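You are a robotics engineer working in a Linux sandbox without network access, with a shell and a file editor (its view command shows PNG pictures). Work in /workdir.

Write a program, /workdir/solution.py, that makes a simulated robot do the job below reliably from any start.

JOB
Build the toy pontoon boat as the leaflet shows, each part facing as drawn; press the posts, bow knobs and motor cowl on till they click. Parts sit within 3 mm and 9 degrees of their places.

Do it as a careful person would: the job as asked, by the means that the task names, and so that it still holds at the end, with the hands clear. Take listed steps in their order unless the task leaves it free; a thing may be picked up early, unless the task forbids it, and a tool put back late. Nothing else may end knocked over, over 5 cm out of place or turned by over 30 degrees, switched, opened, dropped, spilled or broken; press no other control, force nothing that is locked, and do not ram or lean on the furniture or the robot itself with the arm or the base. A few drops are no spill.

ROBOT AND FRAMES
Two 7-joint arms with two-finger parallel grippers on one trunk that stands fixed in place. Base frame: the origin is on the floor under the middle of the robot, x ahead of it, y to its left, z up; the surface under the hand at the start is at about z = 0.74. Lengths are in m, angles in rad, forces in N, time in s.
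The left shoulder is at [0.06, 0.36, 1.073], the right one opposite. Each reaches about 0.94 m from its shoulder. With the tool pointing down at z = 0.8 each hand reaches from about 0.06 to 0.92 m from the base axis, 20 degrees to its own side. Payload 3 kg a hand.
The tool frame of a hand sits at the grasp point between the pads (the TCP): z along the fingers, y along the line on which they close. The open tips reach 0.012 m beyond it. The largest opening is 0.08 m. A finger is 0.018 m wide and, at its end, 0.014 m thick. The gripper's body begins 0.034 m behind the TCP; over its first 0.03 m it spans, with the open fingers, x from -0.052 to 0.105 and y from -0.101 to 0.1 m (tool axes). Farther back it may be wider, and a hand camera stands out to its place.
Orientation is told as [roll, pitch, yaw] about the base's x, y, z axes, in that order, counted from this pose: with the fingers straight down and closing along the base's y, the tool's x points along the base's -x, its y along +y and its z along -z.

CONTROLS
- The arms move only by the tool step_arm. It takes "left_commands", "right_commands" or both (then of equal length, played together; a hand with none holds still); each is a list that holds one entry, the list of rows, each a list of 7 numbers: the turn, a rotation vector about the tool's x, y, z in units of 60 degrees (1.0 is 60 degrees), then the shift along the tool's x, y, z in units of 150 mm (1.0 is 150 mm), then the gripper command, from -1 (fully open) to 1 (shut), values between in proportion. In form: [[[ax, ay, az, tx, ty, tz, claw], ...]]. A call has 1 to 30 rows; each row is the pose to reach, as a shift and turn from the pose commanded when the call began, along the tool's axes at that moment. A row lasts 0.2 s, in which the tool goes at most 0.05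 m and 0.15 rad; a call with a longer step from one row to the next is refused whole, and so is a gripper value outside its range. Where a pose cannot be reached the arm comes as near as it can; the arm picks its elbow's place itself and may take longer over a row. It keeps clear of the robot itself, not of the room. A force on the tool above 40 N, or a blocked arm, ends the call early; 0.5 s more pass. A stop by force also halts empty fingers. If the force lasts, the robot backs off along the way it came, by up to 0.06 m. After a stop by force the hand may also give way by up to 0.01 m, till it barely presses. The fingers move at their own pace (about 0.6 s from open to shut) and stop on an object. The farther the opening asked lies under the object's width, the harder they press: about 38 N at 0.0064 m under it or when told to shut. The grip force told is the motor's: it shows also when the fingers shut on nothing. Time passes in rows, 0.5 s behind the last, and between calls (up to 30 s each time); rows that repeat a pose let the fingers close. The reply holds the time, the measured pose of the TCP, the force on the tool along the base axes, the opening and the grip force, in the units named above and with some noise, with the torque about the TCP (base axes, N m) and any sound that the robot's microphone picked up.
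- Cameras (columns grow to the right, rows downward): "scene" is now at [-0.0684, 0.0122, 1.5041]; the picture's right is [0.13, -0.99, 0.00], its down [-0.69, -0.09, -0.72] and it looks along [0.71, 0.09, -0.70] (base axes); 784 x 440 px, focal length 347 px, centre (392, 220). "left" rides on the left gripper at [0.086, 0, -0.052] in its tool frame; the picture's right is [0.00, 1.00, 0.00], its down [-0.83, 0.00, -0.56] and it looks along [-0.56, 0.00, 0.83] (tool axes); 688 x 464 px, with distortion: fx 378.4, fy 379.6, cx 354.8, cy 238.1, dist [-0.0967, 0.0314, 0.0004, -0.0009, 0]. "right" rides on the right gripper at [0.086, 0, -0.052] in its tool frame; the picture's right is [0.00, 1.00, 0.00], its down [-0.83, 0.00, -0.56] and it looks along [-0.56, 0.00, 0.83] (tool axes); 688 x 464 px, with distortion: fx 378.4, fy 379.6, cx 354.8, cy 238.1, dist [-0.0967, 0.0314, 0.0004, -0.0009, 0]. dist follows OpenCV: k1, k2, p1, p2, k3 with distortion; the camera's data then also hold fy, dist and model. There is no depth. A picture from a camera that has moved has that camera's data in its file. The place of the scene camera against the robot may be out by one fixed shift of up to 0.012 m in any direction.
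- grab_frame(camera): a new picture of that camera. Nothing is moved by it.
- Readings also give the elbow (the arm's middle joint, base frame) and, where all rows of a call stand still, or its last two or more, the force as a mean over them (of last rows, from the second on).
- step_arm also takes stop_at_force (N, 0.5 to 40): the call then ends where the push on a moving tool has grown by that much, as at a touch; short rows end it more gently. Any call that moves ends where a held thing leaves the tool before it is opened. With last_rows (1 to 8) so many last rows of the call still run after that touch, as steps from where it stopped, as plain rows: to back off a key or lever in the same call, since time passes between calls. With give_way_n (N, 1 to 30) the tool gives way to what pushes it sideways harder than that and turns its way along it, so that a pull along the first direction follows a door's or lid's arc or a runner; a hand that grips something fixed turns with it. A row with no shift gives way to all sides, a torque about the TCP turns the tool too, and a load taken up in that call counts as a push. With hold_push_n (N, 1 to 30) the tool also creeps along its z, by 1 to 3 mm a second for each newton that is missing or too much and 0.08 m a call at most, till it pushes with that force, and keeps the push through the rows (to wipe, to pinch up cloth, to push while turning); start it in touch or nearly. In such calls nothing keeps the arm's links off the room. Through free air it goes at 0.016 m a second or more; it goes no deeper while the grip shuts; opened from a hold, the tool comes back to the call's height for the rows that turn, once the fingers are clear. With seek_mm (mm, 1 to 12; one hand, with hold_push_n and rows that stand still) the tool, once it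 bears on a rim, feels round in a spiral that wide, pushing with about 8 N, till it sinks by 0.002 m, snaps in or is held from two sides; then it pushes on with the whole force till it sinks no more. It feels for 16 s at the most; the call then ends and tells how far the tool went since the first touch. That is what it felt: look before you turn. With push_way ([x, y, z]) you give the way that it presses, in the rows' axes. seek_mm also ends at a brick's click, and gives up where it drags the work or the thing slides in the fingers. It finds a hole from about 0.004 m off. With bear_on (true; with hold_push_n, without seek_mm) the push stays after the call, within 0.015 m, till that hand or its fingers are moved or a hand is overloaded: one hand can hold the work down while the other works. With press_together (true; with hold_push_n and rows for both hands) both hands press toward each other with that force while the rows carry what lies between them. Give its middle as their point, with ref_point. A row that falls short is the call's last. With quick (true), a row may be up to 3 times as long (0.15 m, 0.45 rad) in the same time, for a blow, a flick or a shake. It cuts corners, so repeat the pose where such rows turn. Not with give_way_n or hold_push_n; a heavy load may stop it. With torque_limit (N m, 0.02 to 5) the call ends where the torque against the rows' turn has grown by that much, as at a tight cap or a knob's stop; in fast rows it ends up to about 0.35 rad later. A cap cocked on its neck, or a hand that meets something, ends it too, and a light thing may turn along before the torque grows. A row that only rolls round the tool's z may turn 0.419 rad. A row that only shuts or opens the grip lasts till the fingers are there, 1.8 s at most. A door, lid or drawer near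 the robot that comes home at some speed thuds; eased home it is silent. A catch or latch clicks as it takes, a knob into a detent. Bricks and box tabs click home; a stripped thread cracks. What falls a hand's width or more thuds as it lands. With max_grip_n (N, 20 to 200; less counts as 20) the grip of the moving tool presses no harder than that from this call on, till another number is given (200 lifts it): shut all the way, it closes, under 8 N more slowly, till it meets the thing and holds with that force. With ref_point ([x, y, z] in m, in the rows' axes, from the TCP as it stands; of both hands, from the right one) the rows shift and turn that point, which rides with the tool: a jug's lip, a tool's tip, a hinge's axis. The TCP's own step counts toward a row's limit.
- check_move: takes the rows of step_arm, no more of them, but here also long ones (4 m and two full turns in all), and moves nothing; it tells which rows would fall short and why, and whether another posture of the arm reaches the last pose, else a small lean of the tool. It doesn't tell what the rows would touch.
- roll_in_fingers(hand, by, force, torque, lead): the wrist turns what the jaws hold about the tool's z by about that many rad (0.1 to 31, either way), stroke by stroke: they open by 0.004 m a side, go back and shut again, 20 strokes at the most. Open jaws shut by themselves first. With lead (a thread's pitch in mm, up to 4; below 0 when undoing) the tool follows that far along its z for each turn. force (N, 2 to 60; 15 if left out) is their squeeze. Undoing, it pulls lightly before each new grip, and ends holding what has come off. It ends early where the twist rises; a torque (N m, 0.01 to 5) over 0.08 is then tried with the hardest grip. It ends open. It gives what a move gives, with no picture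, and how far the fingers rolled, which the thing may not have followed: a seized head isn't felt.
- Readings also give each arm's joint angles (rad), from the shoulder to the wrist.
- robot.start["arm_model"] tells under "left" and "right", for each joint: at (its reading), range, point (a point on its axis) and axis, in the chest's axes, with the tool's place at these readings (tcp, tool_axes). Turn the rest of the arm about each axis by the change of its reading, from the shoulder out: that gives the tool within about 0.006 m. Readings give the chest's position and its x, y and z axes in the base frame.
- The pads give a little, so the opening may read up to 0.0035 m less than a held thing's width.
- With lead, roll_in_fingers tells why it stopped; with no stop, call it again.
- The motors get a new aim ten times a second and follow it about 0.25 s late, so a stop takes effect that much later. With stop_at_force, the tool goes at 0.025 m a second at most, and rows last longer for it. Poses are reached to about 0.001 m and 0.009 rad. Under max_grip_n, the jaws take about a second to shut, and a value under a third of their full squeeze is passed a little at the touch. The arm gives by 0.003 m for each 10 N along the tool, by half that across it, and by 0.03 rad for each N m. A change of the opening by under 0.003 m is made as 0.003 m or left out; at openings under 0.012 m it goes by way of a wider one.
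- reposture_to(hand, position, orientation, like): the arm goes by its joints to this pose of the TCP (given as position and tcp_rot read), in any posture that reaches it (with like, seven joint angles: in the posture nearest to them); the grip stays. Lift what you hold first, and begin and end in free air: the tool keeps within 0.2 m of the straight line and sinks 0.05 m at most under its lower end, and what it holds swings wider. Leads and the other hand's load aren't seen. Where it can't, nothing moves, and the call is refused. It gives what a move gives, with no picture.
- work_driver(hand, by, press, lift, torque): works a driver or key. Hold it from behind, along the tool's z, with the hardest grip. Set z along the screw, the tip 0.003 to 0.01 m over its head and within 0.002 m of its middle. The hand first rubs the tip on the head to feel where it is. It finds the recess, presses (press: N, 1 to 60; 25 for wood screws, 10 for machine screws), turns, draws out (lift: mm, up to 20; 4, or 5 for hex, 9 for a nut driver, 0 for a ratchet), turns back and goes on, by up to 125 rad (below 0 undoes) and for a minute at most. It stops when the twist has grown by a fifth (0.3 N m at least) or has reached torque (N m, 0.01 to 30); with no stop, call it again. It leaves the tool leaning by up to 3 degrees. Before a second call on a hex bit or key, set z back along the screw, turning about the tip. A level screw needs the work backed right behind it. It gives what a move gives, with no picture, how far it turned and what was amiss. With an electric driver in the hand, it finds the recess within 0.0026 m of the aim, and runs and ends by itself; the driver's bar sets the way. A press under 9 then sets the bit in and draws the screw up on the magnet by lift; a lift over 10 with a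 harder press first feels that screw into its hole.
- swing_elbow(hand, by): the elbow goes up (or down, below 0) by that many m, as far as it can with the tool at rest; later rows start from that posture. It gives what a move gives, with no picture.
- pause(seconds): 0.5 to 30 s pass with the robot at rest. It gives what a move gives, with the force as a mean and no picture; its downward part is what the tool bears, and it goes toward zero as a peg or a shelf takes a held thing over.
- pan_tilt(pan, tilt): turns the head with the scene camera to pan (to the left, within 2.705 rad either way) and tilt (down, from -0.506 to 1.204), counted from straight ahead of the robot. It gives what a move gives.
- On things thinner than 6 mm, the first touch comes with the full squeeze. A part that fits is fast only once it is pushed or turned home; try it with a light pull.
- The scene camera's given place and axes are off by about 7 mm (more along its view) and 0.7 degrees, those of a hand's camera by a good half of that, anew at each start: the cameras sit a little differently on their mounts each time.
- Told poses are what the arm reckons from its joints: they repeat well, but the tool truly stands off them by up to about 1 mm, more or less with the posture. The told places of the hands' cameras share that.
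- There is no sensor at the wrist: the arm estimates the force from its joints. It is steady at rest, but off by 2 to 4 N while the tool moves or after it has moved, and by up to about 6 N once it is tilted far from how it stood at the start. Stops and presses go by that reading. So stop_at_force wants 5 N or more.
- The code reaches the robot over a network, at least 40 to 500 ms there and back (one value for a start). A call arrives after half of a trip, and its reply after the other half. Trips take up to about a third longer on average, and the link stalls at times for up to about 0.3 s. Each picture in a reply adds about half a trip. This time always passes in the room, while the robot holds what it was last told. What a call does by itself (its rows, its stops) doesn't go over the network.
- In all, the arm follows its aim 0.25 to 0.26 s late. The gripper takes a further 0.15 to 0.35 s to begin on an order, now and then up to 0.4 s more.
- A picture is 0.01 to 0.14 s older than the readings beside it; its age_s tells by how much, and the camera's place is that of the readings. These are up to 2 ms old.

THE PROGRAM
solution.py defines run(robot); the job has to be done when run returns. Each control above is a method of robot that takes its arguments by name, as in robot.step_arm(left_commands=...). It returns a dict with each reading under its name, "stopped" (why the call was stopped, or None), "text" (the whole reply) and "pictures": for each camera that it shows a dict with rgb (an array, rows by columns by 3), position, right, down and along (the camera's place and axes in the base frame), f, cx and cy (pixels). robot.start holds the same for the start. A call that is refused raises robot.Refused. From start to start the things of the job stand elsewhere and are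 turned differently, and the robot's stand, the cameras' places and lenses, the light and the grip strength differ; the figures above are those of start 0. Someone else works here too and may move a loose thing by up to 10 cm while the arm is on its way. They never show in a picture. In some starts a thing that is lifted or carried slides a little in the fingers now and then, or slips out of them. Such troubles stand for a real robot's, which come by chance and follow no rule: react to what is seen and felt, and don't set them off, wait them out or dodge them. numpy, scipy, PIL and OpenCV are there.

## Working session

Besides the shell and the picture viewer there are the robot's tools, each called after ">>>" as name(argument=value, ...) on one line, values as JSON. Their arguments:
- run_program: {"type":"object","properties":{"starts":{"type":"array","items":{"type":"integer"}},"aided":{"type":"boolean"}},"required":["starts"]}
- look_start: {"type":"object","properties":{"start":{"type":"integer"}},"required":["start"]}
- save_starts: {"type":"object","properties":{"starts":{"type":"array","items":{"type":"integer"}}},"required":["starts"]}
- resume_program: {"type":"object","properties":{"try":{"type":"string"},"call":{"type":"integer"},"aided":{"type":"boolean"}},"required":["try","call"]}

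Start 0 reads:
time: 0.0
left_position: [0.5693, 0.3286, 1.0584]
left_tcp_rot: [0.0, -0.002, -0.002]
left_ft_force: [0.0, 0.0, 0.0]
left_wrist_torque: [0.0, 0.0, 0.0]
left_width: 0.08
left_grasp_force: 0.0
left_joint angles: [0.0, -0.098, 0.059, 2.218, 0.007, 1.019, 0.054]
left_elbow: [0.1109, 0.355, 1.396]
right_position: [0.635, -0.1508, 1.01]
right_tcp_rot: [0.0, 0.0, 0.0]
right_ft_force: [0.0, 0.0, 0.0]
right_wrist_torque: [0.0, 0.0, 0.0]
right_width: 0.08
right_grasp_force: 0.1
right_joint angles: [0.271, 0.25, 0.086, 1.904, -0.024, 0.99, 0.367]
right_elbow: [0.21, -0.3111, 1.3592]
chest position: [0.0, -0.0001, 1.0729]
chest axes: [[1.0, -0.0004, 0.0], [0.0004, 1.0, 0.0], [0.0, 0.0, 1.0]]
head pan, tilt: [0.126, 0.771]
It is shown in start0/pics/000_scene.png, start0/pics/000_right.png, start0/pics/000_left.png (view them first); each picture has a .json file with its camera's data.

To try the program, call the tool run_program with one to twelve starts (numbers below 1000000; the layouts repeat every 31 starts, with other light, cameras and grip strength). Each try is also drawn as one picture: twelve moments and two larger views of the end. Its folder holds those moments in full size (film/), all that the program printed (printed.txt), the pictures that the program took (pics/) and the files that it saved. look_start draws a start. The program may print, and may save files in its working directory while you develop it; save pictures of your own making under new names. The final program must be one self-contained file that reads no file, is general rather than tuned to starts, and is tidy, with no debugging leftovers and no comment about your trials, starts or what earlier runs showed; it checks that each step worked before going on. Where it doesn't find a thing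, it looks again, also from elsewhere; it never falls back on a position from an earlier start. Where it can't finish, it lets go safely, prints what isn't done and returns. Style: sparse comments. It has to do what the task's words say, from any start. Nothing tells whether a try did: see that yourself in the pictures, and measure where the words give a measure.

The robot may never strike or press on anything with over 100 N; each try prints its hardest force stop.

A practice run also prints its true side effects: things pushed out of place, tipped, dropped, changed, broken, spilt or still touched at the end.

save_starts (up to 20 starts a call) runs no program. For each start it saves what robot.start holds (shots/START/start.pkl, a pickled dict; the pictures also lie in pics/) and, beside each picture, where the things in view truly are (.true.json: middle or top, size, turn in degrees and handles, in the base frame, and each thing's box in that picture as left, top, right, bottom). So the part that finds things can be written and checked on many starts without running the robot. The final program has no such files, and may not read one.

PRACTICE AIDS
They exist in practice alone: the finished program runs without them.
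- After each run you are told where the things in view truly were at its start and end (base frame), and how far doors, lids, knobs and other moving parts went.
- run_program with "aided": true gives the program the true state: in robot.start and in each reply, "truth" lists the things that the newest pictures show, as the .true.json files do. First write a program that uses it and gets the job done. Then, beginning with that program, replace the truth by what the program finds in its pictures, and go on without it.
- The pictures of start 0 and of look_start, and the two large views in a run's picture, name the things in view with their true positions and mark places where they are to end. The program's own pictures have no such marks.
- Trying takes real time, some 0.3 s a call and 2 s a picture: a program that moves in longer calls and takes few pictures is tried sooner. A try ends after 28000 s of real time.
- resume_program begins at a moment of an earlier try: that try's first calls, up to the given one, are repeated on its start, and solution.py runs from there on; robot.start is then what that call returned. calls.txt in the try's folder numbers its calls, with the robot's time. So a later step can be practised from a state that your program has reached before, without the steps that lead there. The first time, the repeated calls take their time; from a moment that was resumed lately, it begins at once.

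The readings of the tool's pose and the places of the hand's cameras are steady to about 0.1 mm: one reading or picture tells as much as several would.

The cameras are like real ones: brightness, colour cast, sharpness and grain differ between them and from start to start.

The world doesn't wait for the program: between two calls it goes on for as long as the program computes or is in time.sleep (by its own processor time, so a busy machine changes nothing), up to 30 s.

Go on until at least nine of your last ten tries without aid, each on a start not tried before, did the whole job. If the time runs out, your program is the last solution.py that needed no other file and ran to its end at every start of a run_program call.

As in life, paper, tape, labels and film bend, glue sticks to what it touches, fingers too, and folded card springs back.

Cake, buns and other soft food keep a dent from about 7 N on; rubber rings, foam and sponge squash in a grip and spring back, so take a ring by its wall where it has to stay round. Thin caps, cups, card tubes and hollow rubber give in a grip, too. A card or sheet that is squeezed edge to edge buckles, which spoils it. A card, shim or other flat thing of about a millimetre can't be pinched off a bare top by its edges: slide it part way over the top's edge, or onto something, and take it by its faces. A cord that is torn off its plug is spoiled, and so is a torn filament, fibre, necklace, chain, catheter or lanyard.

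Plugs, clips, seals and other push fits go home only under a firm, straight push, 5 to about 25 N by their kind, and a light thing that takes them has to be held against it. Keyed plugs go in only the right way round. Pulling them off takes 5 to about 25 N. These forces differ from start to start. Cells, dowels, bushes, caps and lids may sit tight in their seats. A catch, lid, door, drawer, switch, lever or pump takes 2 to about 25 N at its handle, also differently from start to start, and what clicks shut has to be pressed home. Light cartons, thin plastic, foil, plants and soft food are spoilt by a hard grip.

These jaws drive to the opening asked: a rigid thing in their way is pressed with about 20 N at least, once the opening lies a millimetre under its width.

```bash
cd /workdir; ls -laR . | head -50; cat start0/pics/*.json; nproc; free -g; python3 --version
```

```text
.:
total 16
drwxr-xr-x  4 agent agent 4096 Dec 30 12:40 .
drwxr-xr-x 22 root  root  4096 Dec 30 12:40 ..
drwxr-xr-x  2 agent agent 4096 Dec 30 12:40 pics
drwxr-xr-x  3 agent agent 4096 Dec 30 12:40 start0

./pics:
total 8
drwxr-xr-x 2 agent agent 4096 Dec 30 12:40 .
drwxr-xr-x 4 agent agent 4096 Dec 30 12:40 ..

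./start0:
total 12
drwxr-xr-x 3 agent agent 4096 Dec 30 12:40 .
drwxr-xr-x 4 agent agent 4096 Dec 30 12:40 ..
drwxr-xr-x 2 agent agent 4096 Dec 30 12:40 pics

./start0/pics:
total 1348
drwxr-xr-x 2 agent agent   4096 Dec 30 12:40 .
drwxr-xr-x 3 agent agent   4096 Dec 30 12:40 ..
-rw-r--r-- 1 agent agent    273 Jan  1  1970 000_left.json
-rw-r--r-- 1 agent agent 404661 Jan  1  1970 000_left.png
-rw-r--r-- 1 agent agent    277 Jan  1  1970 000_right.json
-rw-r--r-- 1 agent agent 408708 Jan  1  1970 000_right.png
-rw-r--r-- 1 agent agent    198 Jan  1  1970 000_scene.json
-rw-r--r-- 1 agent agent 544027 Jan  1  1970 000_scene.png
{"position": [0.4832, 0.33, 1.1105], "right": [0.0023, 1.0, 0.0005], "down": [0.8265, -0.0022, 0.5629], "along": [0.5629, -0.0009, -0.8265], "f": 378.4, "cx": 354.8, "cy": 238.1, "fy": 379.6, "dist": [-0.0967, 0.0314, 0.0004, -0.0009, 0], "model": "radial", "age_s": 0.023}{"position": [0.5487, -0.1506, 1.0617], "right": [0.0013, 1.0, -0.0002], "down": [0.8275, -0.0009, 0.5615], "along": [0.5615, -0.0009, -0.8275], "f": 378.4, "cx": 354.8, "cy": 238.1, "fy": 379.6, "dist": [-0.0967, 0.0314, 0.0004, -0.0009, 0], "model": "radial", "age_s": 0.041}{"position": [-0.0684, 0.0122, 1.5041], "right": [0.1257, -0.9921, 0.0], "down": [-0.6916, -0.0876, -0.7169], "along": [0.7112, 0.0901, -0.6972], "f": 347.1, "cx": 392.0, "cy": 220.0, "age_s": 0.04}2
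               total        used        free      shared  buff/cache   available
Mem:               3           0           3           0           0           3
Swap:              0           0           0
Python 3.13.15
```

View /workdir/start0/pics/000_scene.png

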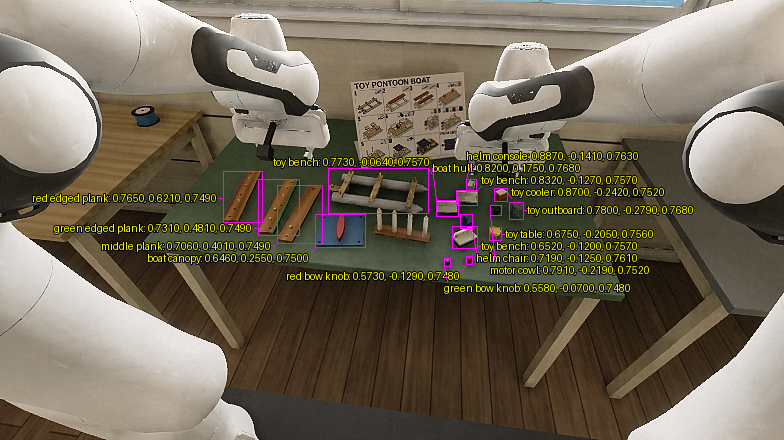

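View /workdir/start0/pics/000_right.png

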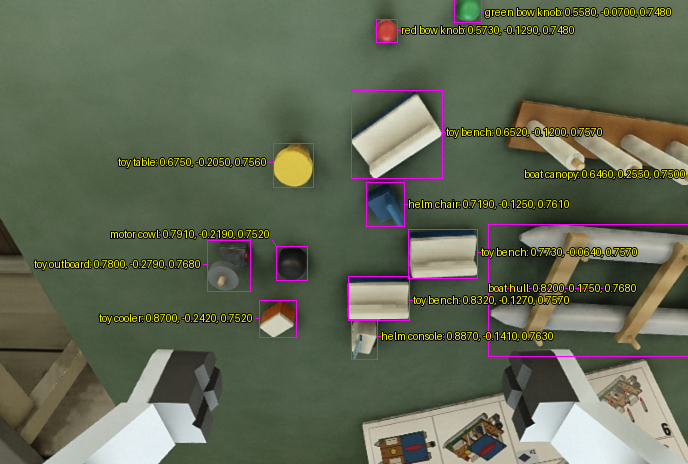

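View /workdir/start0/pics/000_left.png

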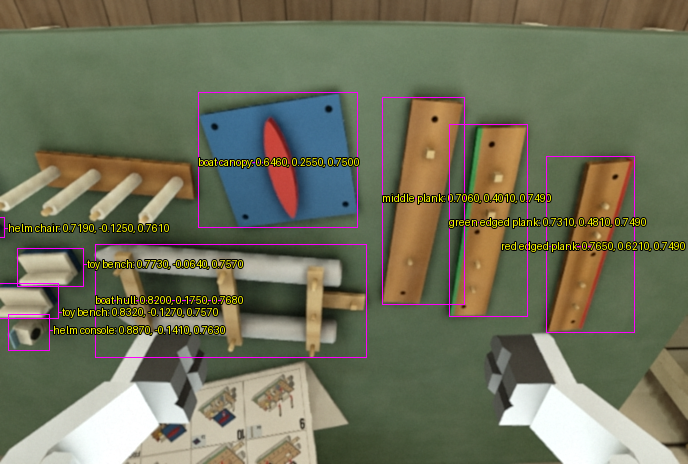

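>>> save_starts(starts=[0,1,2,3,4,5,6,7,8,9,10,11])

```text
shots/0: start.pkl, pics/000_scene.true.json, pics/000_right.true.json, pics/000_left.true.json
shots/1: start.pkl, pics/000_scene.true.json, pics/000_right.true.json, pics/000_left.true.json
shots/2: start.pkl, pics/000_scene.true.json, pics/000_right.true.json, pics/000_left.true.json
shots/3: start.pkl, pics/000_scene.true.json, pics/000_right.true.json, pics/000_left.true.json
shots/4: start.pkl, pics/000_scene.true.json, pics/000_right.true.json, pics/000_left.true.json
shots/5: start.pkl, pics/000_scene.true.json, pics/000_right.true.json, pics/000_left.true.json
shots/6: start.pkl, pics/000_scene.true.json, pics/000_right.true.json, pics/000_left.true.json
shots/7: start.pkl, pics/000_scene.true.json, pics/000_right.true.json, pics/000_left.true.json
shots/8: start.pkl, pics/000_scene.true.json, pics/000_right.true.json, pics/000_left.true.json
shots/9: start.pkl, pics/000_scene.true.json, pics/000_right.true.json, pics/000_left.true.json
shots/10: start.pkl, pics/000_scene.true.json, pics/000_right.true.json, pics/000_left.true.json
shots/11: start.pkl, pics/000_scene.true.json, pics/000_right.true.json, pics/000_left.true.json
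```

>>> look_start(start=1)

```text
time: 0.0
left_position: [0.5695, 0.3833, 1.0424]
left_tcp_rot: [0.0, 0.0, -0.002]
left_ft_force: [0.0, 0.0, 0.0]
left_wrist_torque: [0.0, 0.0, 0.0]
left_width: 0.08
left_grasp_force: 0.0
left_joint angles: [-0.056, -0.08, 0.009, 2.243, 0.002, 0.979, -0.049]
left_elbow: [0.117, 0.3621, 1.395]
right_position: [0.5234, -0.1932, 1.0573]
right_tcp_rot: [0.0, 0.0, -0.002]
right_ft_force: [0.0, 0.0, 0.0]
right_wrist_torque: [0.0, 0.0, 0.0]
right_width: 0.08
right_grasp_force: 0.0
right_joint angles: [0.25, -0.148, 0.093, 2.276, 0.016, 1.012, 0.333]
right_elbow: [0.0912, -0.3441, 1.3979]
chest position: [-0.0001, 0.0001, 1.0729]
chest axes: [[1.0, -0.0004, 0.0], [0.0004, 1.0, 0.0], [0.0, 0.0, 1.0]]
head pan, tilt: [0.157, 0.792]
pictures: runs/002_start1/pics/000_scene.png, runs/002_start1/pics/000_right.png, runs/002_start1/pics/000_left.png
```

```bash
cd /workdir; ls -R shots/0; cat shots/0/pics/000_scene.true.json; echo; python3 -c "
import pickle
s=pickle.load(open('shots/0/start.pkl','rb'))
for k,v in s.items():
    if k!='pictures': print(k, v)
print({k:{a:(b if a!='rgb' else b.shape) for a,b in v.items()} for k,v in s['pictures'].items()})
"; pip list 2>/dev/null
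```

```text
shots/0:
pics
start.pkl

shots/0/pics:
000_left.json
000_left.png
000_left.true.json
000_right.json
000_right.png
000_right.true.json
000_scene.json
000_scene.png
000_scene.true.json
{"time_s": 0.0, "things": [{"name": "boat hull", "centre": [0.82, 0.175, 0.768], "size": [0.337, 0.14, 0.056], "yaw": -95.0, "tilt": 0, "foot_top_z": [0.74, 0.796], "box": [328, 168, 428, 213]}, {"name": "middle plank", "centre": [0.706, 0.401, 0.749], "size": [0.26, 0.049, 0.018], "yaw": -4.0, "tilt": 0, "foot_top_z": [0.74, 0.758], "box": [277, 185, 322, 243]}, {"name": "red edged plank", "centre": [0.765, 0.621, 0.749], "size": [0.26, 0.049, 0.018], "yaw": 7.0, "tilt": 0, "foot_top_z": [0.74, 0.758], "box": [223, 171, 262, 222]}, {"name": "green edged plank", "centre": [0.731, 0.481, 0.749], "size": [0.26, 0.049, 0.018], "yaw": 2.0, "tilt": 0, "foot_top_z": [0.74, 0.758], "box": [258, 179, 299, 235]}, {"name": "toy bench", "centre": [0.652, -0.12, 0.757], "size": [0.066, 0.034, 0.034], "yaw": -54.0, "tilt": 0, "foot_top_z": [0.74, 0.774], "box": [452, 226, 477, 248]}, {"name": "toy bench", "centre": [0.773, -0.064, 0.757], "size": [0.066, 0.034, 0.034], "yaw": -87.0, "tilt": 0, "foot_top_z": [0.74, 0.774], "box": [436, 200, 458, 216]}, {"name": "toy bench", "centre": [0.832, -0.127, 0.757], "size": [0.066, 0.034, 0.034], "yaw": -89.0, "tilt": 0, "foot_top_z": [0.74, 0.774], "box": [456, 190, 477, 205]}, {"name": "helm console", "centre": [0.887, -0.141, 0.763], "size": [0.025, 0.032, 0.046], "yaw": -104.0, "tilt": 0, "foot_top_z": [0.74, 0.786], "box": [466, 179, 476, 191]}, {"name": "helm chair", "centre": [0.719, -0.125, 0.761], "size": [0.024, 0.026, 0.042], "yaw": -59.0, "tilt": 0, "foot_top_z": [0.74, 0.782], "box": [460, 214, 472, 228]}, {"name": "toy table", "centre":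 [0.675, -0.205, 0.756], "size": [0.032, 0.032, 0.033], "yaw": -92.0, "tilt": 0, "foot_top_z": [0.74, 0.773], "box": [489, 227, 501, 240]}, {"name": "toy cooler", "centre": [0.87, -0.242, 0.752], "size": [0.033, 0.023, 0.025], "yaw": -52.0, "tilt": 0, "foot_top_z": [0.74, 0.765], "box": [494, 188, 507, 201]}, {"name": "toy outboard", "centre": [0.78, -0.279, 0.768], "size": [0.03, 0.03, 0.056], "yaw": -99.0, "tilt": 0, "foot_top_z": [0.74, 0.796], "box": [509, 202, 523, 219]}, {"name": "boat canopy", "centre": [0.646, 0.255, 0.75], "size": [0.132, 0.14, 0.021], "yaw": 8.0, "tilt": 0, "foot_top_z": [0.74, 0.761], "box": [315, 214, 365, 247]}, {"name": "motor cowl", "centre": [0.791, -0.219, 0.752], "size": [0.031, 0.031, 0.024], "yaw": -56.0, "tilt": 0, "foot_top_z": [0.74, 0.764], "box": [490, 205, 501, 215]}, {"name": "red bow knob", "centre": [0.573, -0.129, 0.748], "size": [0.015, 0.015, 0.017], "yaw": -122.0, "tilt": 0, "foot_top_z": [0.74, 0.757], "box": [466, 256, 472, 264]}, {"name": "green bow knob", "centre": [0.558, -0.07, 0.748], "size": [0.015, 0.015, 0.017], "yaw": -73.0, "tilt": 0, "foot_top_z": [0.74, 0.757], "box": [444, 258, 450, 266]}]}
stopped None
text time: 0.0
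left_position: [0.5693, 0.3286, 1.0584]
left_tcp_rot: [0.0, -0.002, -0.002]
left_ft_force: [0.0, 0.0, 0.0]
left_wrist_torque: [0.0, 0.0, 0.0]
left_width: 0.08
left_grasp_force: 0.0
left_joint angles: [0.0, -0.098, 0.059, 2.218, 0.007, 1.019, 0.054]
left_elbow: [0.1109, 0.355, 1.396]
right_position: [0.635, -0.1508, 1.01]
right_tcp_rot: [0.0, 0.0, 0.0]
right_ft_force: [0.0, 0.0, 0.0]
right_wrist_torque: [0.0, 0.0, 0.0]
right_width: 0.08
right_grasp_force: 0.1
right_joint angles: [0.271, 0.25, 0.086, 1.904, -0.024, 0.99, 0.367]
right_elbow: [0.21, -0.3111, 1.3592]
chest position: [0.0, -0.0001, 1.0729]
chest axes: [[1.0, -0.0004, 0.0], [0.0004, 1.0, 0.0], [0.0, 0.0, 1.0]]
head pan, tilt: [0.126, 0.771]
time 0.0
left_position [0.5693, 0.3286, 1.0584]
left_tcp_rot [0.0, -0.002, -0.002]
left_ft_force [0.0, 0.0, 0.0]
left_wrist_torque [0.0, 0.0, 0.0]
left_width 0.08
left_grasp_force 0.0
left_joint angles [0.0, -0.098, 0.059, 2.218, 0.007, 1.019, 0.054]
left_elbow [0.1109, 0.355, 1.396]
right_position [0.635, -0.1508, 1.01]
right_tcp_rot [0.0, 0.0, 0.0]
right_ft_force [0.0, 0.0, 0.0]
right_wrist_torque [0.0, 0.0, 0.0]
right_width 0.08
right_grasp_force 0.1
right_joint angles [0.271, 0.25, 0.086, 1.904, -0.024, 0.99, 0.367]
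right_elbow [0.21, -0.3111, 1.3592]
chest position [0.0, -0.0001, 1.0729]
chest axes [[1.0, -0.0004, 0.0], [0.0004, 1.0, 0.0], [0.0, 0.0, 1.0]]
head pan, tilt [0.126, 0.771]
arm_model {'left': {'at': [-0.00017, -0.09809, 0.05969, 2.21814, 0.00663, 1.01962, 0.05463], 'range': [[-2.86234, 2.86234], [-1.72788, 1.72788], [-2.86234, 2.86234], [0.10472, 3.03687], [-2.86234, 2.86234], [-0.57596, 3.12414], [-3.64774, 2.07694]], 'point': [[0.06, 0.36, 0.0], [0.06, 0.36, 0.0], [0.029, 0.36, 0.3145], [0.111, 0.3551, 0.3225], [0.481, 0.3339, 0.1924], [0.481, 0.3339, 0.1924], [0.569, 0.329, 0.0855]], 'axis': [[0.0, 0.0, -1.0], [-0.0002, 1.0, 0.0], [0.098, 0.0, -0.9952], [0.0592, 0.9982, 0.0058], [-0.8515, 0.0474, 0.5222], [0.0557, 0.9985, 0.0002], [-0.0017, -0.0001, 1.0]], 'slides': [False, False, False, False, False, False, False], 'tcp': [0.5692, 0.329, -0.0145], 'tool_axes': [[-1.0, 0.001, -0.0017], [0.001, 1.0, 0.0001], [0.0017, 0.0001, -1.0]]}, 'right': {'at': [0.27018, 0.24888, 0.08482, 1.90433, -0.02513, 0.9896, 0.36634], 'range': [[-2.86234, 2.86234], [-1.72788, 1.72788], [-2.86234, 2.86234], [0.10472, 3.03687], [-2.86234, 2.86234], [-0.57596, 3.12414], [-3.64774, 2.07694]], 'point': [[0.06, -0.36, 0.0], [0.06, -0.36, 0.0], [0.135, -0.3392, 0.3063], [0.2099, -0.3112, 0.286], [0.5526, -0.182, 0.144], [0.5526, -0.182, 0.144], [0.6348, -0.1505, 0.037]], 'axis': [[0.0, 0.0, 1.0], [-0.267, 0.9637, 0.0], [0.2374, 0.0658, 0.9692], [-0.3451, 0.9383, 0.0209], [0.7803, 0.2992, -0.5492], [-0.3581, 0.9337, -0.0001], [-0.0001, -0.0002, -1.0]], 'slides': [False, False, False, False, False, False, False], 'tcp': [0.6347, -0.1505, -0.063], 'tool_axes': [[-1.0, 0.0001, 0.0001], [0.0001, 1.0, -0.0002], [-0.0001, -0.0002, -1.0]]}}
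{'scene': {'position': array([-0.0684,  0.0122,  1.5041]), 'right': array([ 0.1257, -0.9921,  0.    ]), 'down': array([-0.6916, -0.0876, -0.7169]), 'along': array([ 0.7112,  0.0901, -0.6972]), 'f': 347.1, 'cx': 392.0, 'cy': 220.0, 'age_s': 0.04, 'rgb': (440, 784, 3)}, 'right': {'position': array([ 0.5487, -0.1506,  1.0617]), 'right': array([ 1.3e-03,  1.0e+00, -2.0e-04]), 'down': array([ 0.8275, -0.0009,  0.5615]), 'along': array([ 0.5615, -0.0009, -0.8275]), 'f': 378.4, 'cx': 354.8, 'cy': 238.1, 'fy': 379.6, 'dist': array([-0.0967,  0.0314,  0.0004, -0.0009,  0.    ]), 'model': 'radial', 'age_s': 0.041, 'rgb': (464, 688, 3)}, 'left': {'position': array([0.4832, 0.33  , 1.1105]), 'right': array([2.3e-03, 1.0e+00, 5.0e-04]), 'down': array([ 0.8265, -0.0022,  0.5629]), 'along': array([ 0.5629, -0.0009, -0.8265]), 'f': 378.4, 'cx': 354.8, 'cy': 238.1, 'fy': 379.6, 'dist': array([-0.0967,  0.0314,  0.0004, -0.0009,  0.    ]), 'model': 'radial', 'age_s': 0.023, 'rgb': (464, 688, 3)}}
```

View /workdir/runs/002_start1/pics/000_scene.png

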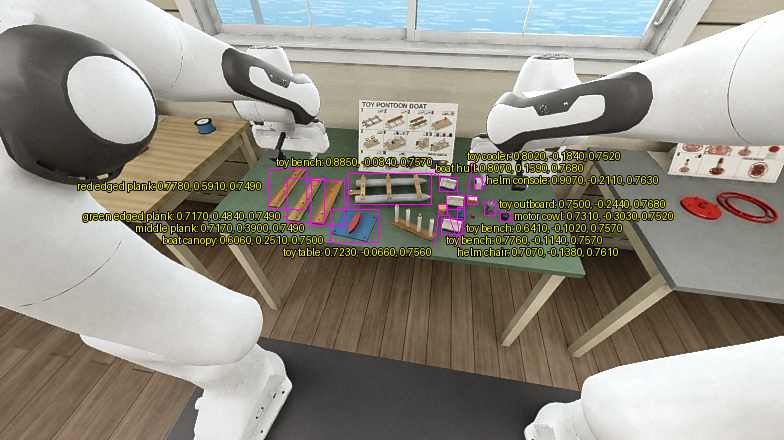

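```bash
cd /workdir; mkdir -p tmp; cat > tmp/mont.py <<'E'
import pickle, numpy as np, cv2, json, sys
ims=[]
for s in range(12):
    st=pickle.load(open(f'shots/{s}/start.pkl','rb'))
    im=st['pictures']['scene']['rgb'][60:320,170:620]
    im=np.ascontiguousarray(im); cv2.putText(im,str(s),(5,20),0,0.7,(255,255,0),2)
    ims.append(im)
M=np.vstack([np.hstack(ims[i*3:i*3+3]) for i in range(4)])
cv2.imwrite('tmp/m.png',M[:,:,::-1])
for s in range(12):
    t=json.load(open(f'shots/{s}/pics/000_scene.true.json'))
    print(s,[(x['name'][-8:],x['centre'][:2],x['yaw']) for x in t['things'] if x['name'] in('boat hull','middle plank','boat canopy','toy outboard','helm console')], len(t['things']))
E
python3 tmp/mont.py
```

```text
0 [('oat hull', [0.82, 0.175], -95.0), ('le plank', [0.706, 0.401], -4.0), (' console', [0.887, -0.141], -104.0), ('outboard', [0.78, -0.279], -99.0), ('t canopy', [0.646, 0.255], 8.0)] 16
1 [('oat hull', [0.807, 0.159], -78.0), ('le plank', [0.717, 0.39], 0.0), (' console', [0.907, -0.211], -85.0), ('outboard', [0.75, -0.244], -65.0), ('t canopy', [0.606, 0.251], -7.0)] 16
2 [('oat hull', [0.803, 0.179], -86.0), ('le plank', [0.746, 0.408], -5.0), (' console', [0.849, -0.106], -78.0), ('outboard', [0.765, -0.298], -69.0), ('t canopy', [0.626, 0.238], 2.0)] 16
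3 [('oat hull', [0.804, 0.188], -95.0), ('le plank', [0.705, 0.405], 0.0), (' console', [0.853, -0.194], -92.0), ('outboard', [0.632, -0.24], -88.0), ('t canopy', [0.614, 0.264], -8.0)] 16
4 [('oat hull', [0.784, 0.121], -92.0), ('le plank', [0.67, 0.353], 0.0), (' console', [0.824, -0.215], -100.0), ('outboard', [0.771, -0.284], -78.0), ('t canopy', [0.601, 0.218], -5.0)] 16
5 [('oat hull', [0.774, 0.12], -90.0), ('le plank', [0.734, 0.406], 1.0), (' console', [0.809, -0.18], -76.0), ('outboard', [0.763, -0.281], -63.0), ('t canopy', [0.615, 0.281], -4.0)] 16
6 [('oat hull', [0.832, 0.168], -85.0), ('le plank', [0.699, 0.403], -1.0), (' console', [0.866, -0.212], -115.0), ('outboard', [0.749, -0.302], -88.0), ('t canopy', [0.62, 0.273], -11.0)] 16
7 [('oat hull', [0.784, 0.138], -88.0), ('le plank', [0.713, 0.395], 1.0), (' console', [0.896, -0.222], -117.0), ('outboard', [0.756, -0.313], -91.0), ('t canopy', [0.614, 0.273], -4.0)] 16
8 [('oat hull', [0.793, 0.173], -96.0), ('le plank', [0.71, 0.409], -1.0), (' console', [0.793, -0.142], -100.0), ('outboard', [0.772, -0.243], -107.0), ('t canopy', [0.609, 0.225], 7.0)] 16
9 [('oat hull', [0.817, 0.15], -105.0), ('le plank', [0.702, 0.407], 0.0), (' console', [0.938, -0.211], -95.0), ('outboard', [0.751, -0.251], -65.0), ('t canopy', [0.602, 0.29], -4.0)] 16
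10 [('oat hull', [0.779, 0.176], -91.0), ('le plank', [0.713, 0.401], 6.0), (' console', [0.782, -0.142], -97.0), ('outboard', [0.777, -0.251], -89.0), ('t canopy', [0.603, 0.261], -1.0)] 16
11 [('oat hull', [0.799, 0.136], -96.0), ('le plank', [0.756, 0.371], -3.0), (' console', [0.837, -0.201], -72.0), ('outboard', [0.754, -0.308], -98.0), ('t canopy', [0.625, 0.245], -3.0)] 16
```

View /workdir/tmp/m.png

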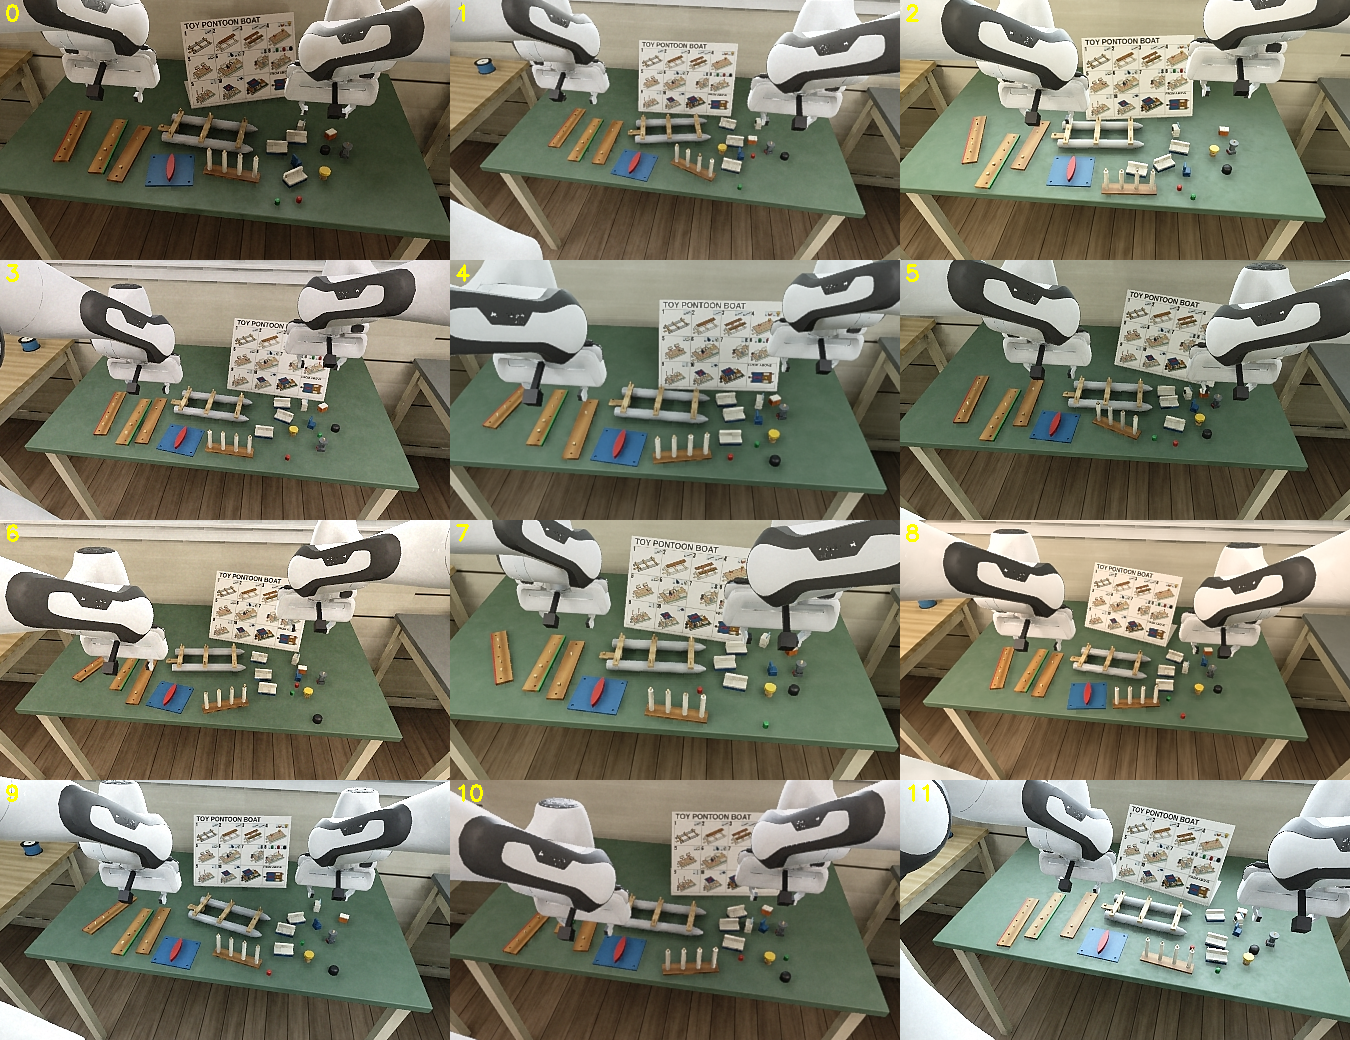

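```bash
cd /workdir; cat > tmp/geo.py <<'E'
import pickle, numpy as np, cv2, json, sys
st=pickle.load(open('shots/0/start.pkl','rb'))
c=st['pictures']['scene']
def ray(u,v): return c['along']+c['right']*(u-c['cx'])/c['f']+c['down']*(v-c['cy'])/c['f']
def onz(u,v,z):
    r=ray(u,v); return c['position']+r*(z-c['position'][2])/r[2]
for p in [(361,168),(462,156),(376,232),(430,238)]: print(p,onz(*p,0.74))
im=c['rgb'][60:260,330:530]
cv2.imwrite('tmp/m.png',cv2.resize(im,None,fx=5,fy=5,interpolation=cv2.INTER_CUBIC)[:,:,::-1])
E
python3 tmp/geo.py; pip list; python3 -c "import cv2,scipy,numpy;print(cv2.__version__,scipy.__version__,numpy.__version__)"; which gcc g++ cc
```

```text
(361, 168) [0.97266366 0.26071998 0.74      ]
(462, 156) [ 1.10013005 -0.11468559  0.74      ]
(376, 232) [0.65284897 0.15275031 0.74      ]
(430, 238) [ 0.64858642 -0.01178961  0.74      ]
4.12.0 1.16.1 2.3.5bash: pip: command not found
which: no gcc in (/usr/local/sbin:/usr/local/bin:/usr/sbin:/usr/bin:/sbin:/bin)
which: no g++ in (/usr/local/sbin:/usr/local/bin:/usr/sbin:/usr/bin:/sbin:/bin)
which: no cc in (/usr/local/sbin:/usr/local/bin:/usr/sbin:/usr/bin:/sbin:/bin)
```

View /workdir/tmp/m.png

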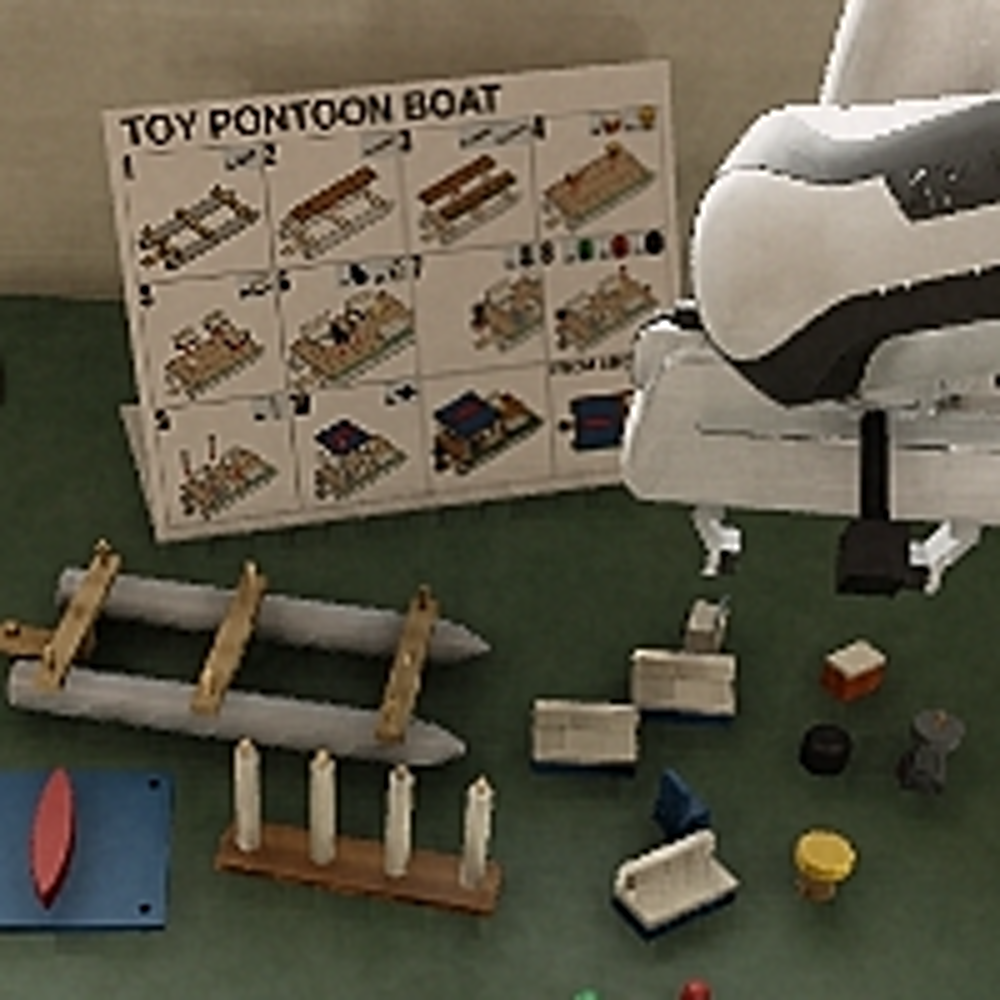

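```bash
cd /workdir; cat >> tmp/geo.py <<'E'
BL=onz(361.6,168.2,0.74); BR=onz(462,156,0.74)
e=(BR-BL)/np.linalg.norm(BR-BL); n=np.array([-e[1],e[0],0])
print(e,n)
for p in [(351,82),(463.6,72)]:
    r=ray(*p); t=((BL-c['position'])@e)/(r@e); P=c['position']+t*r; print(P,(P-BL)@n)
for a in (10,15,20,25):
    up=np.sin(np.radians(a))*n+np.array([0,0,np.cos(np.radians(a))]); N=np.cross(e,up)
    for p in [(351,82),(463.6,72)]:
        r=ray(*p); t=((BL-c['position'])@N)/(r@N); P=c['position']+t*r; print(a,(P-BL)@e,(P-BL)@up)
E
python3 tmp/geo.py
mkdir -p dev; cat > dev/base.py <<'E'
import numpy as np, cv2, pickle
from scipy.spatial.transform import Rotation as Rot
R0=np.diag([-1.,1.,-1.])
def rpy2R(r): return Rot.from_euler('xyz',r).as_matrix()@R0
def R2rpy(R): return Rot.from_matrix(R@R0).as_euler('xyz')
class Bot:
    def __init__(s,robot):
        s.r=robot; s.last=robot.start; s.n=0
        s.p={h:np.array(robot.start[h+'_position']) for h in('left','right')}
        s.R={h:rpy2R(robot.start[h+'_tcp_rot']) for h in('left','right')}
        s.g={h:1-2*min(robot.start[h+'_width'],0.08)/0.08 for h in('left','right')}
    def meas(s,h): return np.array(s.last[h+'_position']),rpy2R(s.last[h+'_tcp_rot'])
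    def move(s,h,p=None,R=None,w=None,step=0.04,hold=1,**kw):
        p=s.p[h] if p is None else np.array(p,float); R=s.R[h] if R is None else R
        if w is not None: s.g[h]=1-2*w/0.08
        while True:
            d=s.R[h].T@(p-s.p[h]); rv=Rot.from_matrix(s.R[h].T@R).as_rotvec()
            n=max(1,int(np.ceil(max(np.linalg.norm(d)/step,np.linalg.norm(rv)/0.14))))
            m=min(n,30-hold)
            rows=[list(rv*i/n/np.radians(60))+list(d*i/n/0.15)+[s.g[h]] for i in list(range(1,m+1))+[m]*hold]
            rows=[[float(x) for x in r] for r in rows]
            s.last=s.r.step_arm(**{h+'_commands':[rows]},**kw)
            if s.last['stopped']:
                print('stopped',s.last['stopped']); s.p[h],s.R[h]=s.meas(h); return s.last
            s.p[h]=s.p[h]+s.R[h]@d*m/n; s.R[h]=s.R[h]@Rot.from_rotvec(rv*m/n).as_matrix()
            if m==n: return s.last
    def snap(s,h,name,grab=False):
        if grab or h not in s.last.get('pictures',{}):
            r=s.r.grab_frame(camera=h); pic=r['pictures'][h]
        else: pic=s.last['pictures'][h]
        pickle.dump(dict(pic=pic,pose=s.meas(h) if h!='scene' else None,truth=s.last.get('truth')),open(name+'.pkl','wb'))
        return pic
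CAM=np.array([0.086,0,-0.052]); CA=np.array([-0.5615,0,0.8275]); CD=np.array([-0.8275,0,-0.5615]); CR=np.array([0,1.,0])
def campose(target,along,dist,down):
    along=np.array(along,float); along/=np.linalg.norm(along)
    down=np.array(down,float); down-=along*(down@along); down/=np.linalg.norm(down)
    right=np.cross(down,along)
    R=np.column_stack([right,down,along])@np.column_stack([CR,CD,CA]).T
    R=Rot.from_matrix(R).as_matrix()
    return np.array(target)-along*dist-R@CAM,R
E
cat > dev/ex1.py <<'E'
def run(robot):
    b=Bot(robot)
    BL=np.array([0.9725,0.258,0.74]); e=np.array([0.322,-0.947,0]); n=np.array([0.947,0.322,0])
    a=np.radians(20); up=np.sin(a)*n+np.array([0,0,np.cos(a)]); N=np.cos(a)*n-np.array([0,0,np.sin(a)])
    b.move('right',[0.55,-0.4,1.05]); print(b.last['text']); print(b.last.keys(), b.last['pictures'].keys())
    al=np.cos(np.radians(32))*n-np.array([0,0,np.sin(np.radians(32))])
    k=0
    for v in (0.21,0.13,0.07):
        for u in ((0.10,0.2,0.30) if k%2==0 else (0.30,0.2,0.10)):
            p,R=campose(BL+e*u+up*(v-0.02),al,0.2,[0,0,1])
            print(p,R2rpy(R))
            b.move('left',p,R,hold=2); print(b.meas('left')[0]-p)
            b.snap('left',f'leaf_{v}_{u}')
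        k+=1
    print(b.last['text'])
    b.move('left',[0.55,0.4,1.05],R0)
E
cat dev/base.py dev/ex1.py > solution.py
```

```text
(361, 168) [0.97266366 0.26071998 0.74      ]
(462, 156) [ 1.10013005 -0.11468559  0.74      ]
(376, 232) [0.65284897 0.15275031 0.74      ]
(430, 238) [ 0.64858642 -0.01178961  0.74      ]
[ 0.32559986 -0.94550766  0.        ] [0.94550766 0.32559986 0.        ]
[1.11051242 0.3060625  1.00383341] 0.14681212872329497
[ 0.19906682 -0.00780757  1.40263029] -0.817162717354504
10 -0.008186984322466057 0.30713631114783346
10 0.37464970420804355 0.30869749310863276
15 -0.006001842633435127 0.3024641018129596
15 0.3854428261489882 0.3040360579724654
20 -0.0038661760955466373 0.3001822470285021
20 0.3959939433308289 0.3017758384785275
25 -0.0017464807691518985 0.30020217652938364
25 0.4064684722816448 0.3018291273274446
```

>>> run_program(starts=[0], aided=true)

```text
start 0: the program ran to its end; ended at 27 s after 20 calls; force stops 0; side effects: none; picture: runs/003_start0/film.png
truly, at the start (base frame, m): boat hull middle [0.82, 0.175, 0.768], turned -95.0 degrees; middle plank middle [0.706, 0.401, 0.749], turned -4.0 degrees; red edged plank middle [0.765, 0.621, 0.749], turned 7.0 degrees; green edged plank middle [0.731, 0.481, 0.749], turned 2.0 degrees; toy bench middle [0.652, -0.12, 0.757], turned -54.0 degrees; toy bench middle [0.773, -0.064, 0.757], turned -87.0 degrees; toy bench middle [0.832, -0.127, 0.757], turned -89.0 degrees; helm console middle [0.887, -0.141, 0.763], turned -104.0 degrees; helm chair middle [0.719, -0.125, 0.761], turned -59.0 degrees; toy table middle [0.675, -0.205, 0.756], turned -92.0 degrees; toy cooler middle [0.87, -0.242, 0.752], turned -52.0 degrees; toy outboard middle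 [0.78, -0.279, 0.768], turned -99.0 degrees; boat canopy middle [0.646, 0.255, 0.75], turned 8.0 degrees; motor cowl middle [0.791, -0.219, 0.752], turned -56.0 degrees; red bow knob middle [0.573, -0.129, 0.748], turned -122.0 degrees; green bow knob middle [0.558, -0.07, 0.748], turned -73.0 degrees
truly, at the end (base frame, m): boat hull middle [0.82, 0.175, 0.768], turned -95.0 degrees; middle plank middle [0.706, 0.401, 0.749], turned -4.0 degrees; red edged plank middle [0.765, 0.621, 0.749], turned 7.0 degrees; green edged plank middle [0.731, 0.481, 0.749], turned 2.0 degrees; toy bench middle [0.652, -0.12, 0.757], turned -54.0 degrees; toy bench middle [0.773, -0.064, 0.757], turned -87.0 degrees; toy bench middle [0.832, -0.127, 0.757], turned -89.0 degrees; helm console middle [0.887, -0.141, 0.763], turned -104.0 degrees; helm chair middle [0.719, -0.125, 0.761], turned -59.0 degrees; toy table middle [0.675, -0.205, 0.756], turned -92.0 degrees; toy cooler middle [0.87, -0.242, 0.752], turned -52.0 degrees; toy outboard middle [0.78, -0.279, 0.768], turned -99.0 degrees; boat canopy middle [0.646, 0.255, 0.75], turned 8.0 degrees; motor cowl middle [0.791, -0.219, 0.752], turned -56.0 degrees; red bow knob middle [0.573, -0.129, 0.748], turned -122.0 degrees; green bow knob middle [0.558, -0.07, 0.748], turned -73.0 degrees
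chest position: [0.0, -0.0001, 1.0729]
chest axes: [[1.0, -0.0001, 0.0], [0.0001, 1.0, 0.0], [0.0, 0.0, 1.0]]
head pan, tilt: [0.126, 0.771]
dict_keys(['stopped', 'text', 'time', 'left_position', 'left_tcp_rot', 'left_ft_force', 'left_wrist_torque', 'left_width', 'left_grasp_force', 'left_joint angles', 'left_elbow', 'right_position', 'right_tcp_rot', 'right_ft_force', 'right_wrist_torque', 'right_width', 'right_grasp_force', 'right_joint angles', 'right_elbow', "right joints allow a turn about the tool's z of", 'chest position', 'chest axes', 'head pan, tilt', 'truth', 'pictures']) dict_keys([])
[1.00002298 0.16170972 1.01171629] [ 0.         -0.41621734  0.32775744]
[-0.10412298  0.04069028  0.01118371]
[1.03222298 0.06700972 1.01171629] [ 0.         -0.41621734  0.32775744]
[-0.13672298  0.13429028  0.01088371]
[ 1.06442298 -0.02769028  1.01171629] [ 0.         -0.41621734  0.32775744]
[-0.16962298  0.22629028  0.01098371]
[ 1.03851154 -0.03650072  0.93654088] [ 0.         -0.41621734  0.32775744]
[-0.17761154  0.22720072  0.01395912]
[1.00631154 0.05819928 0.93654088] [ 0.         -0.41621734  0.32775744]
[-0.16961154  0.22950072  0.01475912]
[0.97411154 0.15289928 0.93654088] [ 0.         -0.41621734  0.32775744]
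[-0.16251154  0.23200072  0.01585912]
[0.95467795 0.14629145 0.88015932] [ 0.         -0.41621734  0.32775744]
[-0.16817795  0.23260855  0.01814068]
[0.98687795 0.05159145 0.88015932] [ 0.         -0.41621734  0.32775744]
[-0.17597795  0.23080855  0.01734068]
[ 1.01907795 -0.04310855  0.88015932] [ 0.         -0.41621734  0.32775744]
[-0.18347795  0.22800855  0.01604068]
time: 21.6
left_position: [0.8356, 0.1849, 0.8962]
left_tcp_rot: [0.01, -0.317, 0.246]
left_ft_force: [2.0, -0.2, -1.2]
left_mean force: [2.18, -0.52, -0.61]
left_wrist_torque: [-0.19, 0.29, 0.15]
left_width: 0.08
left_grasp_force: 0.1
left_joint angles: [0.305, 0.85, -0.087, 1.326, -0.148, 0.698, 0.606]
left_elbow: [0.3402, 0.279, 1.22]
right_position: [0.5498, -0.3999, 1.0502]
right_tcp_rot: [0.0, 0.0, -0.002]
right_ft_force: [-1.2, -1.4, 0.7]
right_mean force: [-1.09, -1.46, 0.6]
right_wrist_torque: [0.22, -0.01, -0.02]
right_width: 0.08
right_grasp_force: 0.0
right_joint angles: [0.035, -0.145, -0.113, 2.292, -0.019, 0.995, -0.065]
right_elbow: [0.0959, -0.3679, 1.3981]
left joints allow a turn about the tool's z of: [4.538, -1.745]
chest position: [0.0, -0.0001, 1.0729]
chest axes: [[1.0, -0.0001, 0.0], [0.0001, 1.0, 0.0], [0.0, 0.0, 1.0]]
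head pan, tilt: [0.126, 0.771]
```

```bash
cd /workdir; ls runs/003_start0 runs/003_start0/*/; cat runs/003_start0/calls.txt | head -30; head -30 runs/003_start0/printed.txt
```

```text
runs/003_start0:
calls.txt
film
film.png
leaf_0.07_0.1.pkl
leaf_0.07_0.2.pkl
leaf_0.07_0.3.pkl
leaf_0.13_0.1.pkl
leaf_0.13_0.2.pkl
leaf_0.13_0.3.pkl
leaf_0.21_0.1.pkl
leaf_0.21_0.2.pkl
leaf_0.21_0.3.pkl
pics
printed.txt
solution.py

runs/003_start0/film/:
00_0s.png
01_0s.png
02_5s.png
03_5s.png
04_11s.png
05_11s.png
06_17s.png
07_17s.png
08_27s.png
09_27s.png
10_27s.png
11_27s.png

runs/003_start0/pics/:
000_left.json
000_left.png
000_right.json
000_right.png
000_scene.json
000_scene.png
004_left.json
004_left.png
006_left.json
006_left.png
008_left.json
008_left.png
011_left.json
011_left.png
013_left.json
013_left.png
015_left.json
015_left.png
018_left.json
018_left.png
020_left.json
020_left.png
022_left.json
022_left.png
1 2.3 s step_arm
2 5.5 s step_arm
3 5.7 s grab_frame
4 6.8 s step_arm
5 7.1 s grab_frame
6 8.2 s step_arm
7 8.5 s grab_frame
8 10.7 s step_arm
9 11.0 s grab_frame
10 13.0 s step_arm
11 13.2 s grab_frame
12 15.2 s step_arm
13 15.4 s grab_frame
14 17.2 s step_arm
15 17.5 s grab_frame
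16 19.4 s step_arm
17 19.7 s grab_frame
18 21.6 s step_arm
19 21.9 s grab_frame
20 26.5 s step_arm
time: 2.3
left_position: [0.5693, 0.3286, 1.0583]
left_tcp_rot: [0.0, -0.002, -0.002]
left_ft_force: [1.9, 0.4, -0.3]
left_wrist_torque: [-0.11, 0.24, 0.14]
left_width: 0.08
left_grasp_force: 0.1
left_joint angles: [0.0, -0.098, 0.059, 2.218, 0.007, 1.019, 0.054]
left_elbow: [0.1109, 0.355, 1.396]
right_position: [0.5497, -0.4003, 1.0501]
right_tcp_rot: [0.002, 0.0, 0.0]
right_ft_force: [0.7, -1.2, -1.0]
right_wrist_torque: [0.12, 0.25, 0.03]
right_width: 0.08
right_grasp_force: 0.0
right_joint angles: [0.035, -0.145, -0.115, 2.292, -0.019, 0.993, -0.068]
right_elbow: [0.096, -0.368, 1.397]
right joints allow a turn about the tool's z of: [2.094, -3.665]
chest position: [0.0, -0.0001, 1.0729]
chest axes: [[1.0, -0.0001, 0.0], [0.0001, 1.0, 0.0], [0.0, 0.0, 1.0]]
head pan, tilt: [0.126, 0.771]
dict_keys(['stopped', 'text', 'time', 'left_position', 'left_tcp_rot', 'left_ft_force', 'left_wrist_torque', 'left_width', 'left_grasp_force', 'left_joint angles', 'left_elbow', 'right_position', 'right_tcp_rot', 'right_ft_force', 'right_wrist_torque', 'right_width', 'right_grasp_force', 'right_joint angles', 'right_elbow', "right joints allow a turn about the tool's z of", 'chest position', 'chest axes', 'head pan, tilt', 'truth', 'pictures']) dict_keys([])
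[1.00002298 0.16170972 1.01171629] [ 0.         -0.41621734  0.32775744]
[-0.10412298  0.04069028  0.01118371]
[1.03222298 0.06700972 1.01171629] [ 0.         -0.41621734  0.32775744]
[-0.13672298  0.13429028  0.01088371]
[ 1.06442298 -0.02769028  1.01171629] [ 0.         -0.41621734  0.32775744]
[-0.16962298  0.22629028  0.01098371]
[ 1.03851154 -0.03650072  0.93654088] [ 0.         -0.41621734  0.32775744]
[-0.17761154  0.22720072  0.01395912]
```

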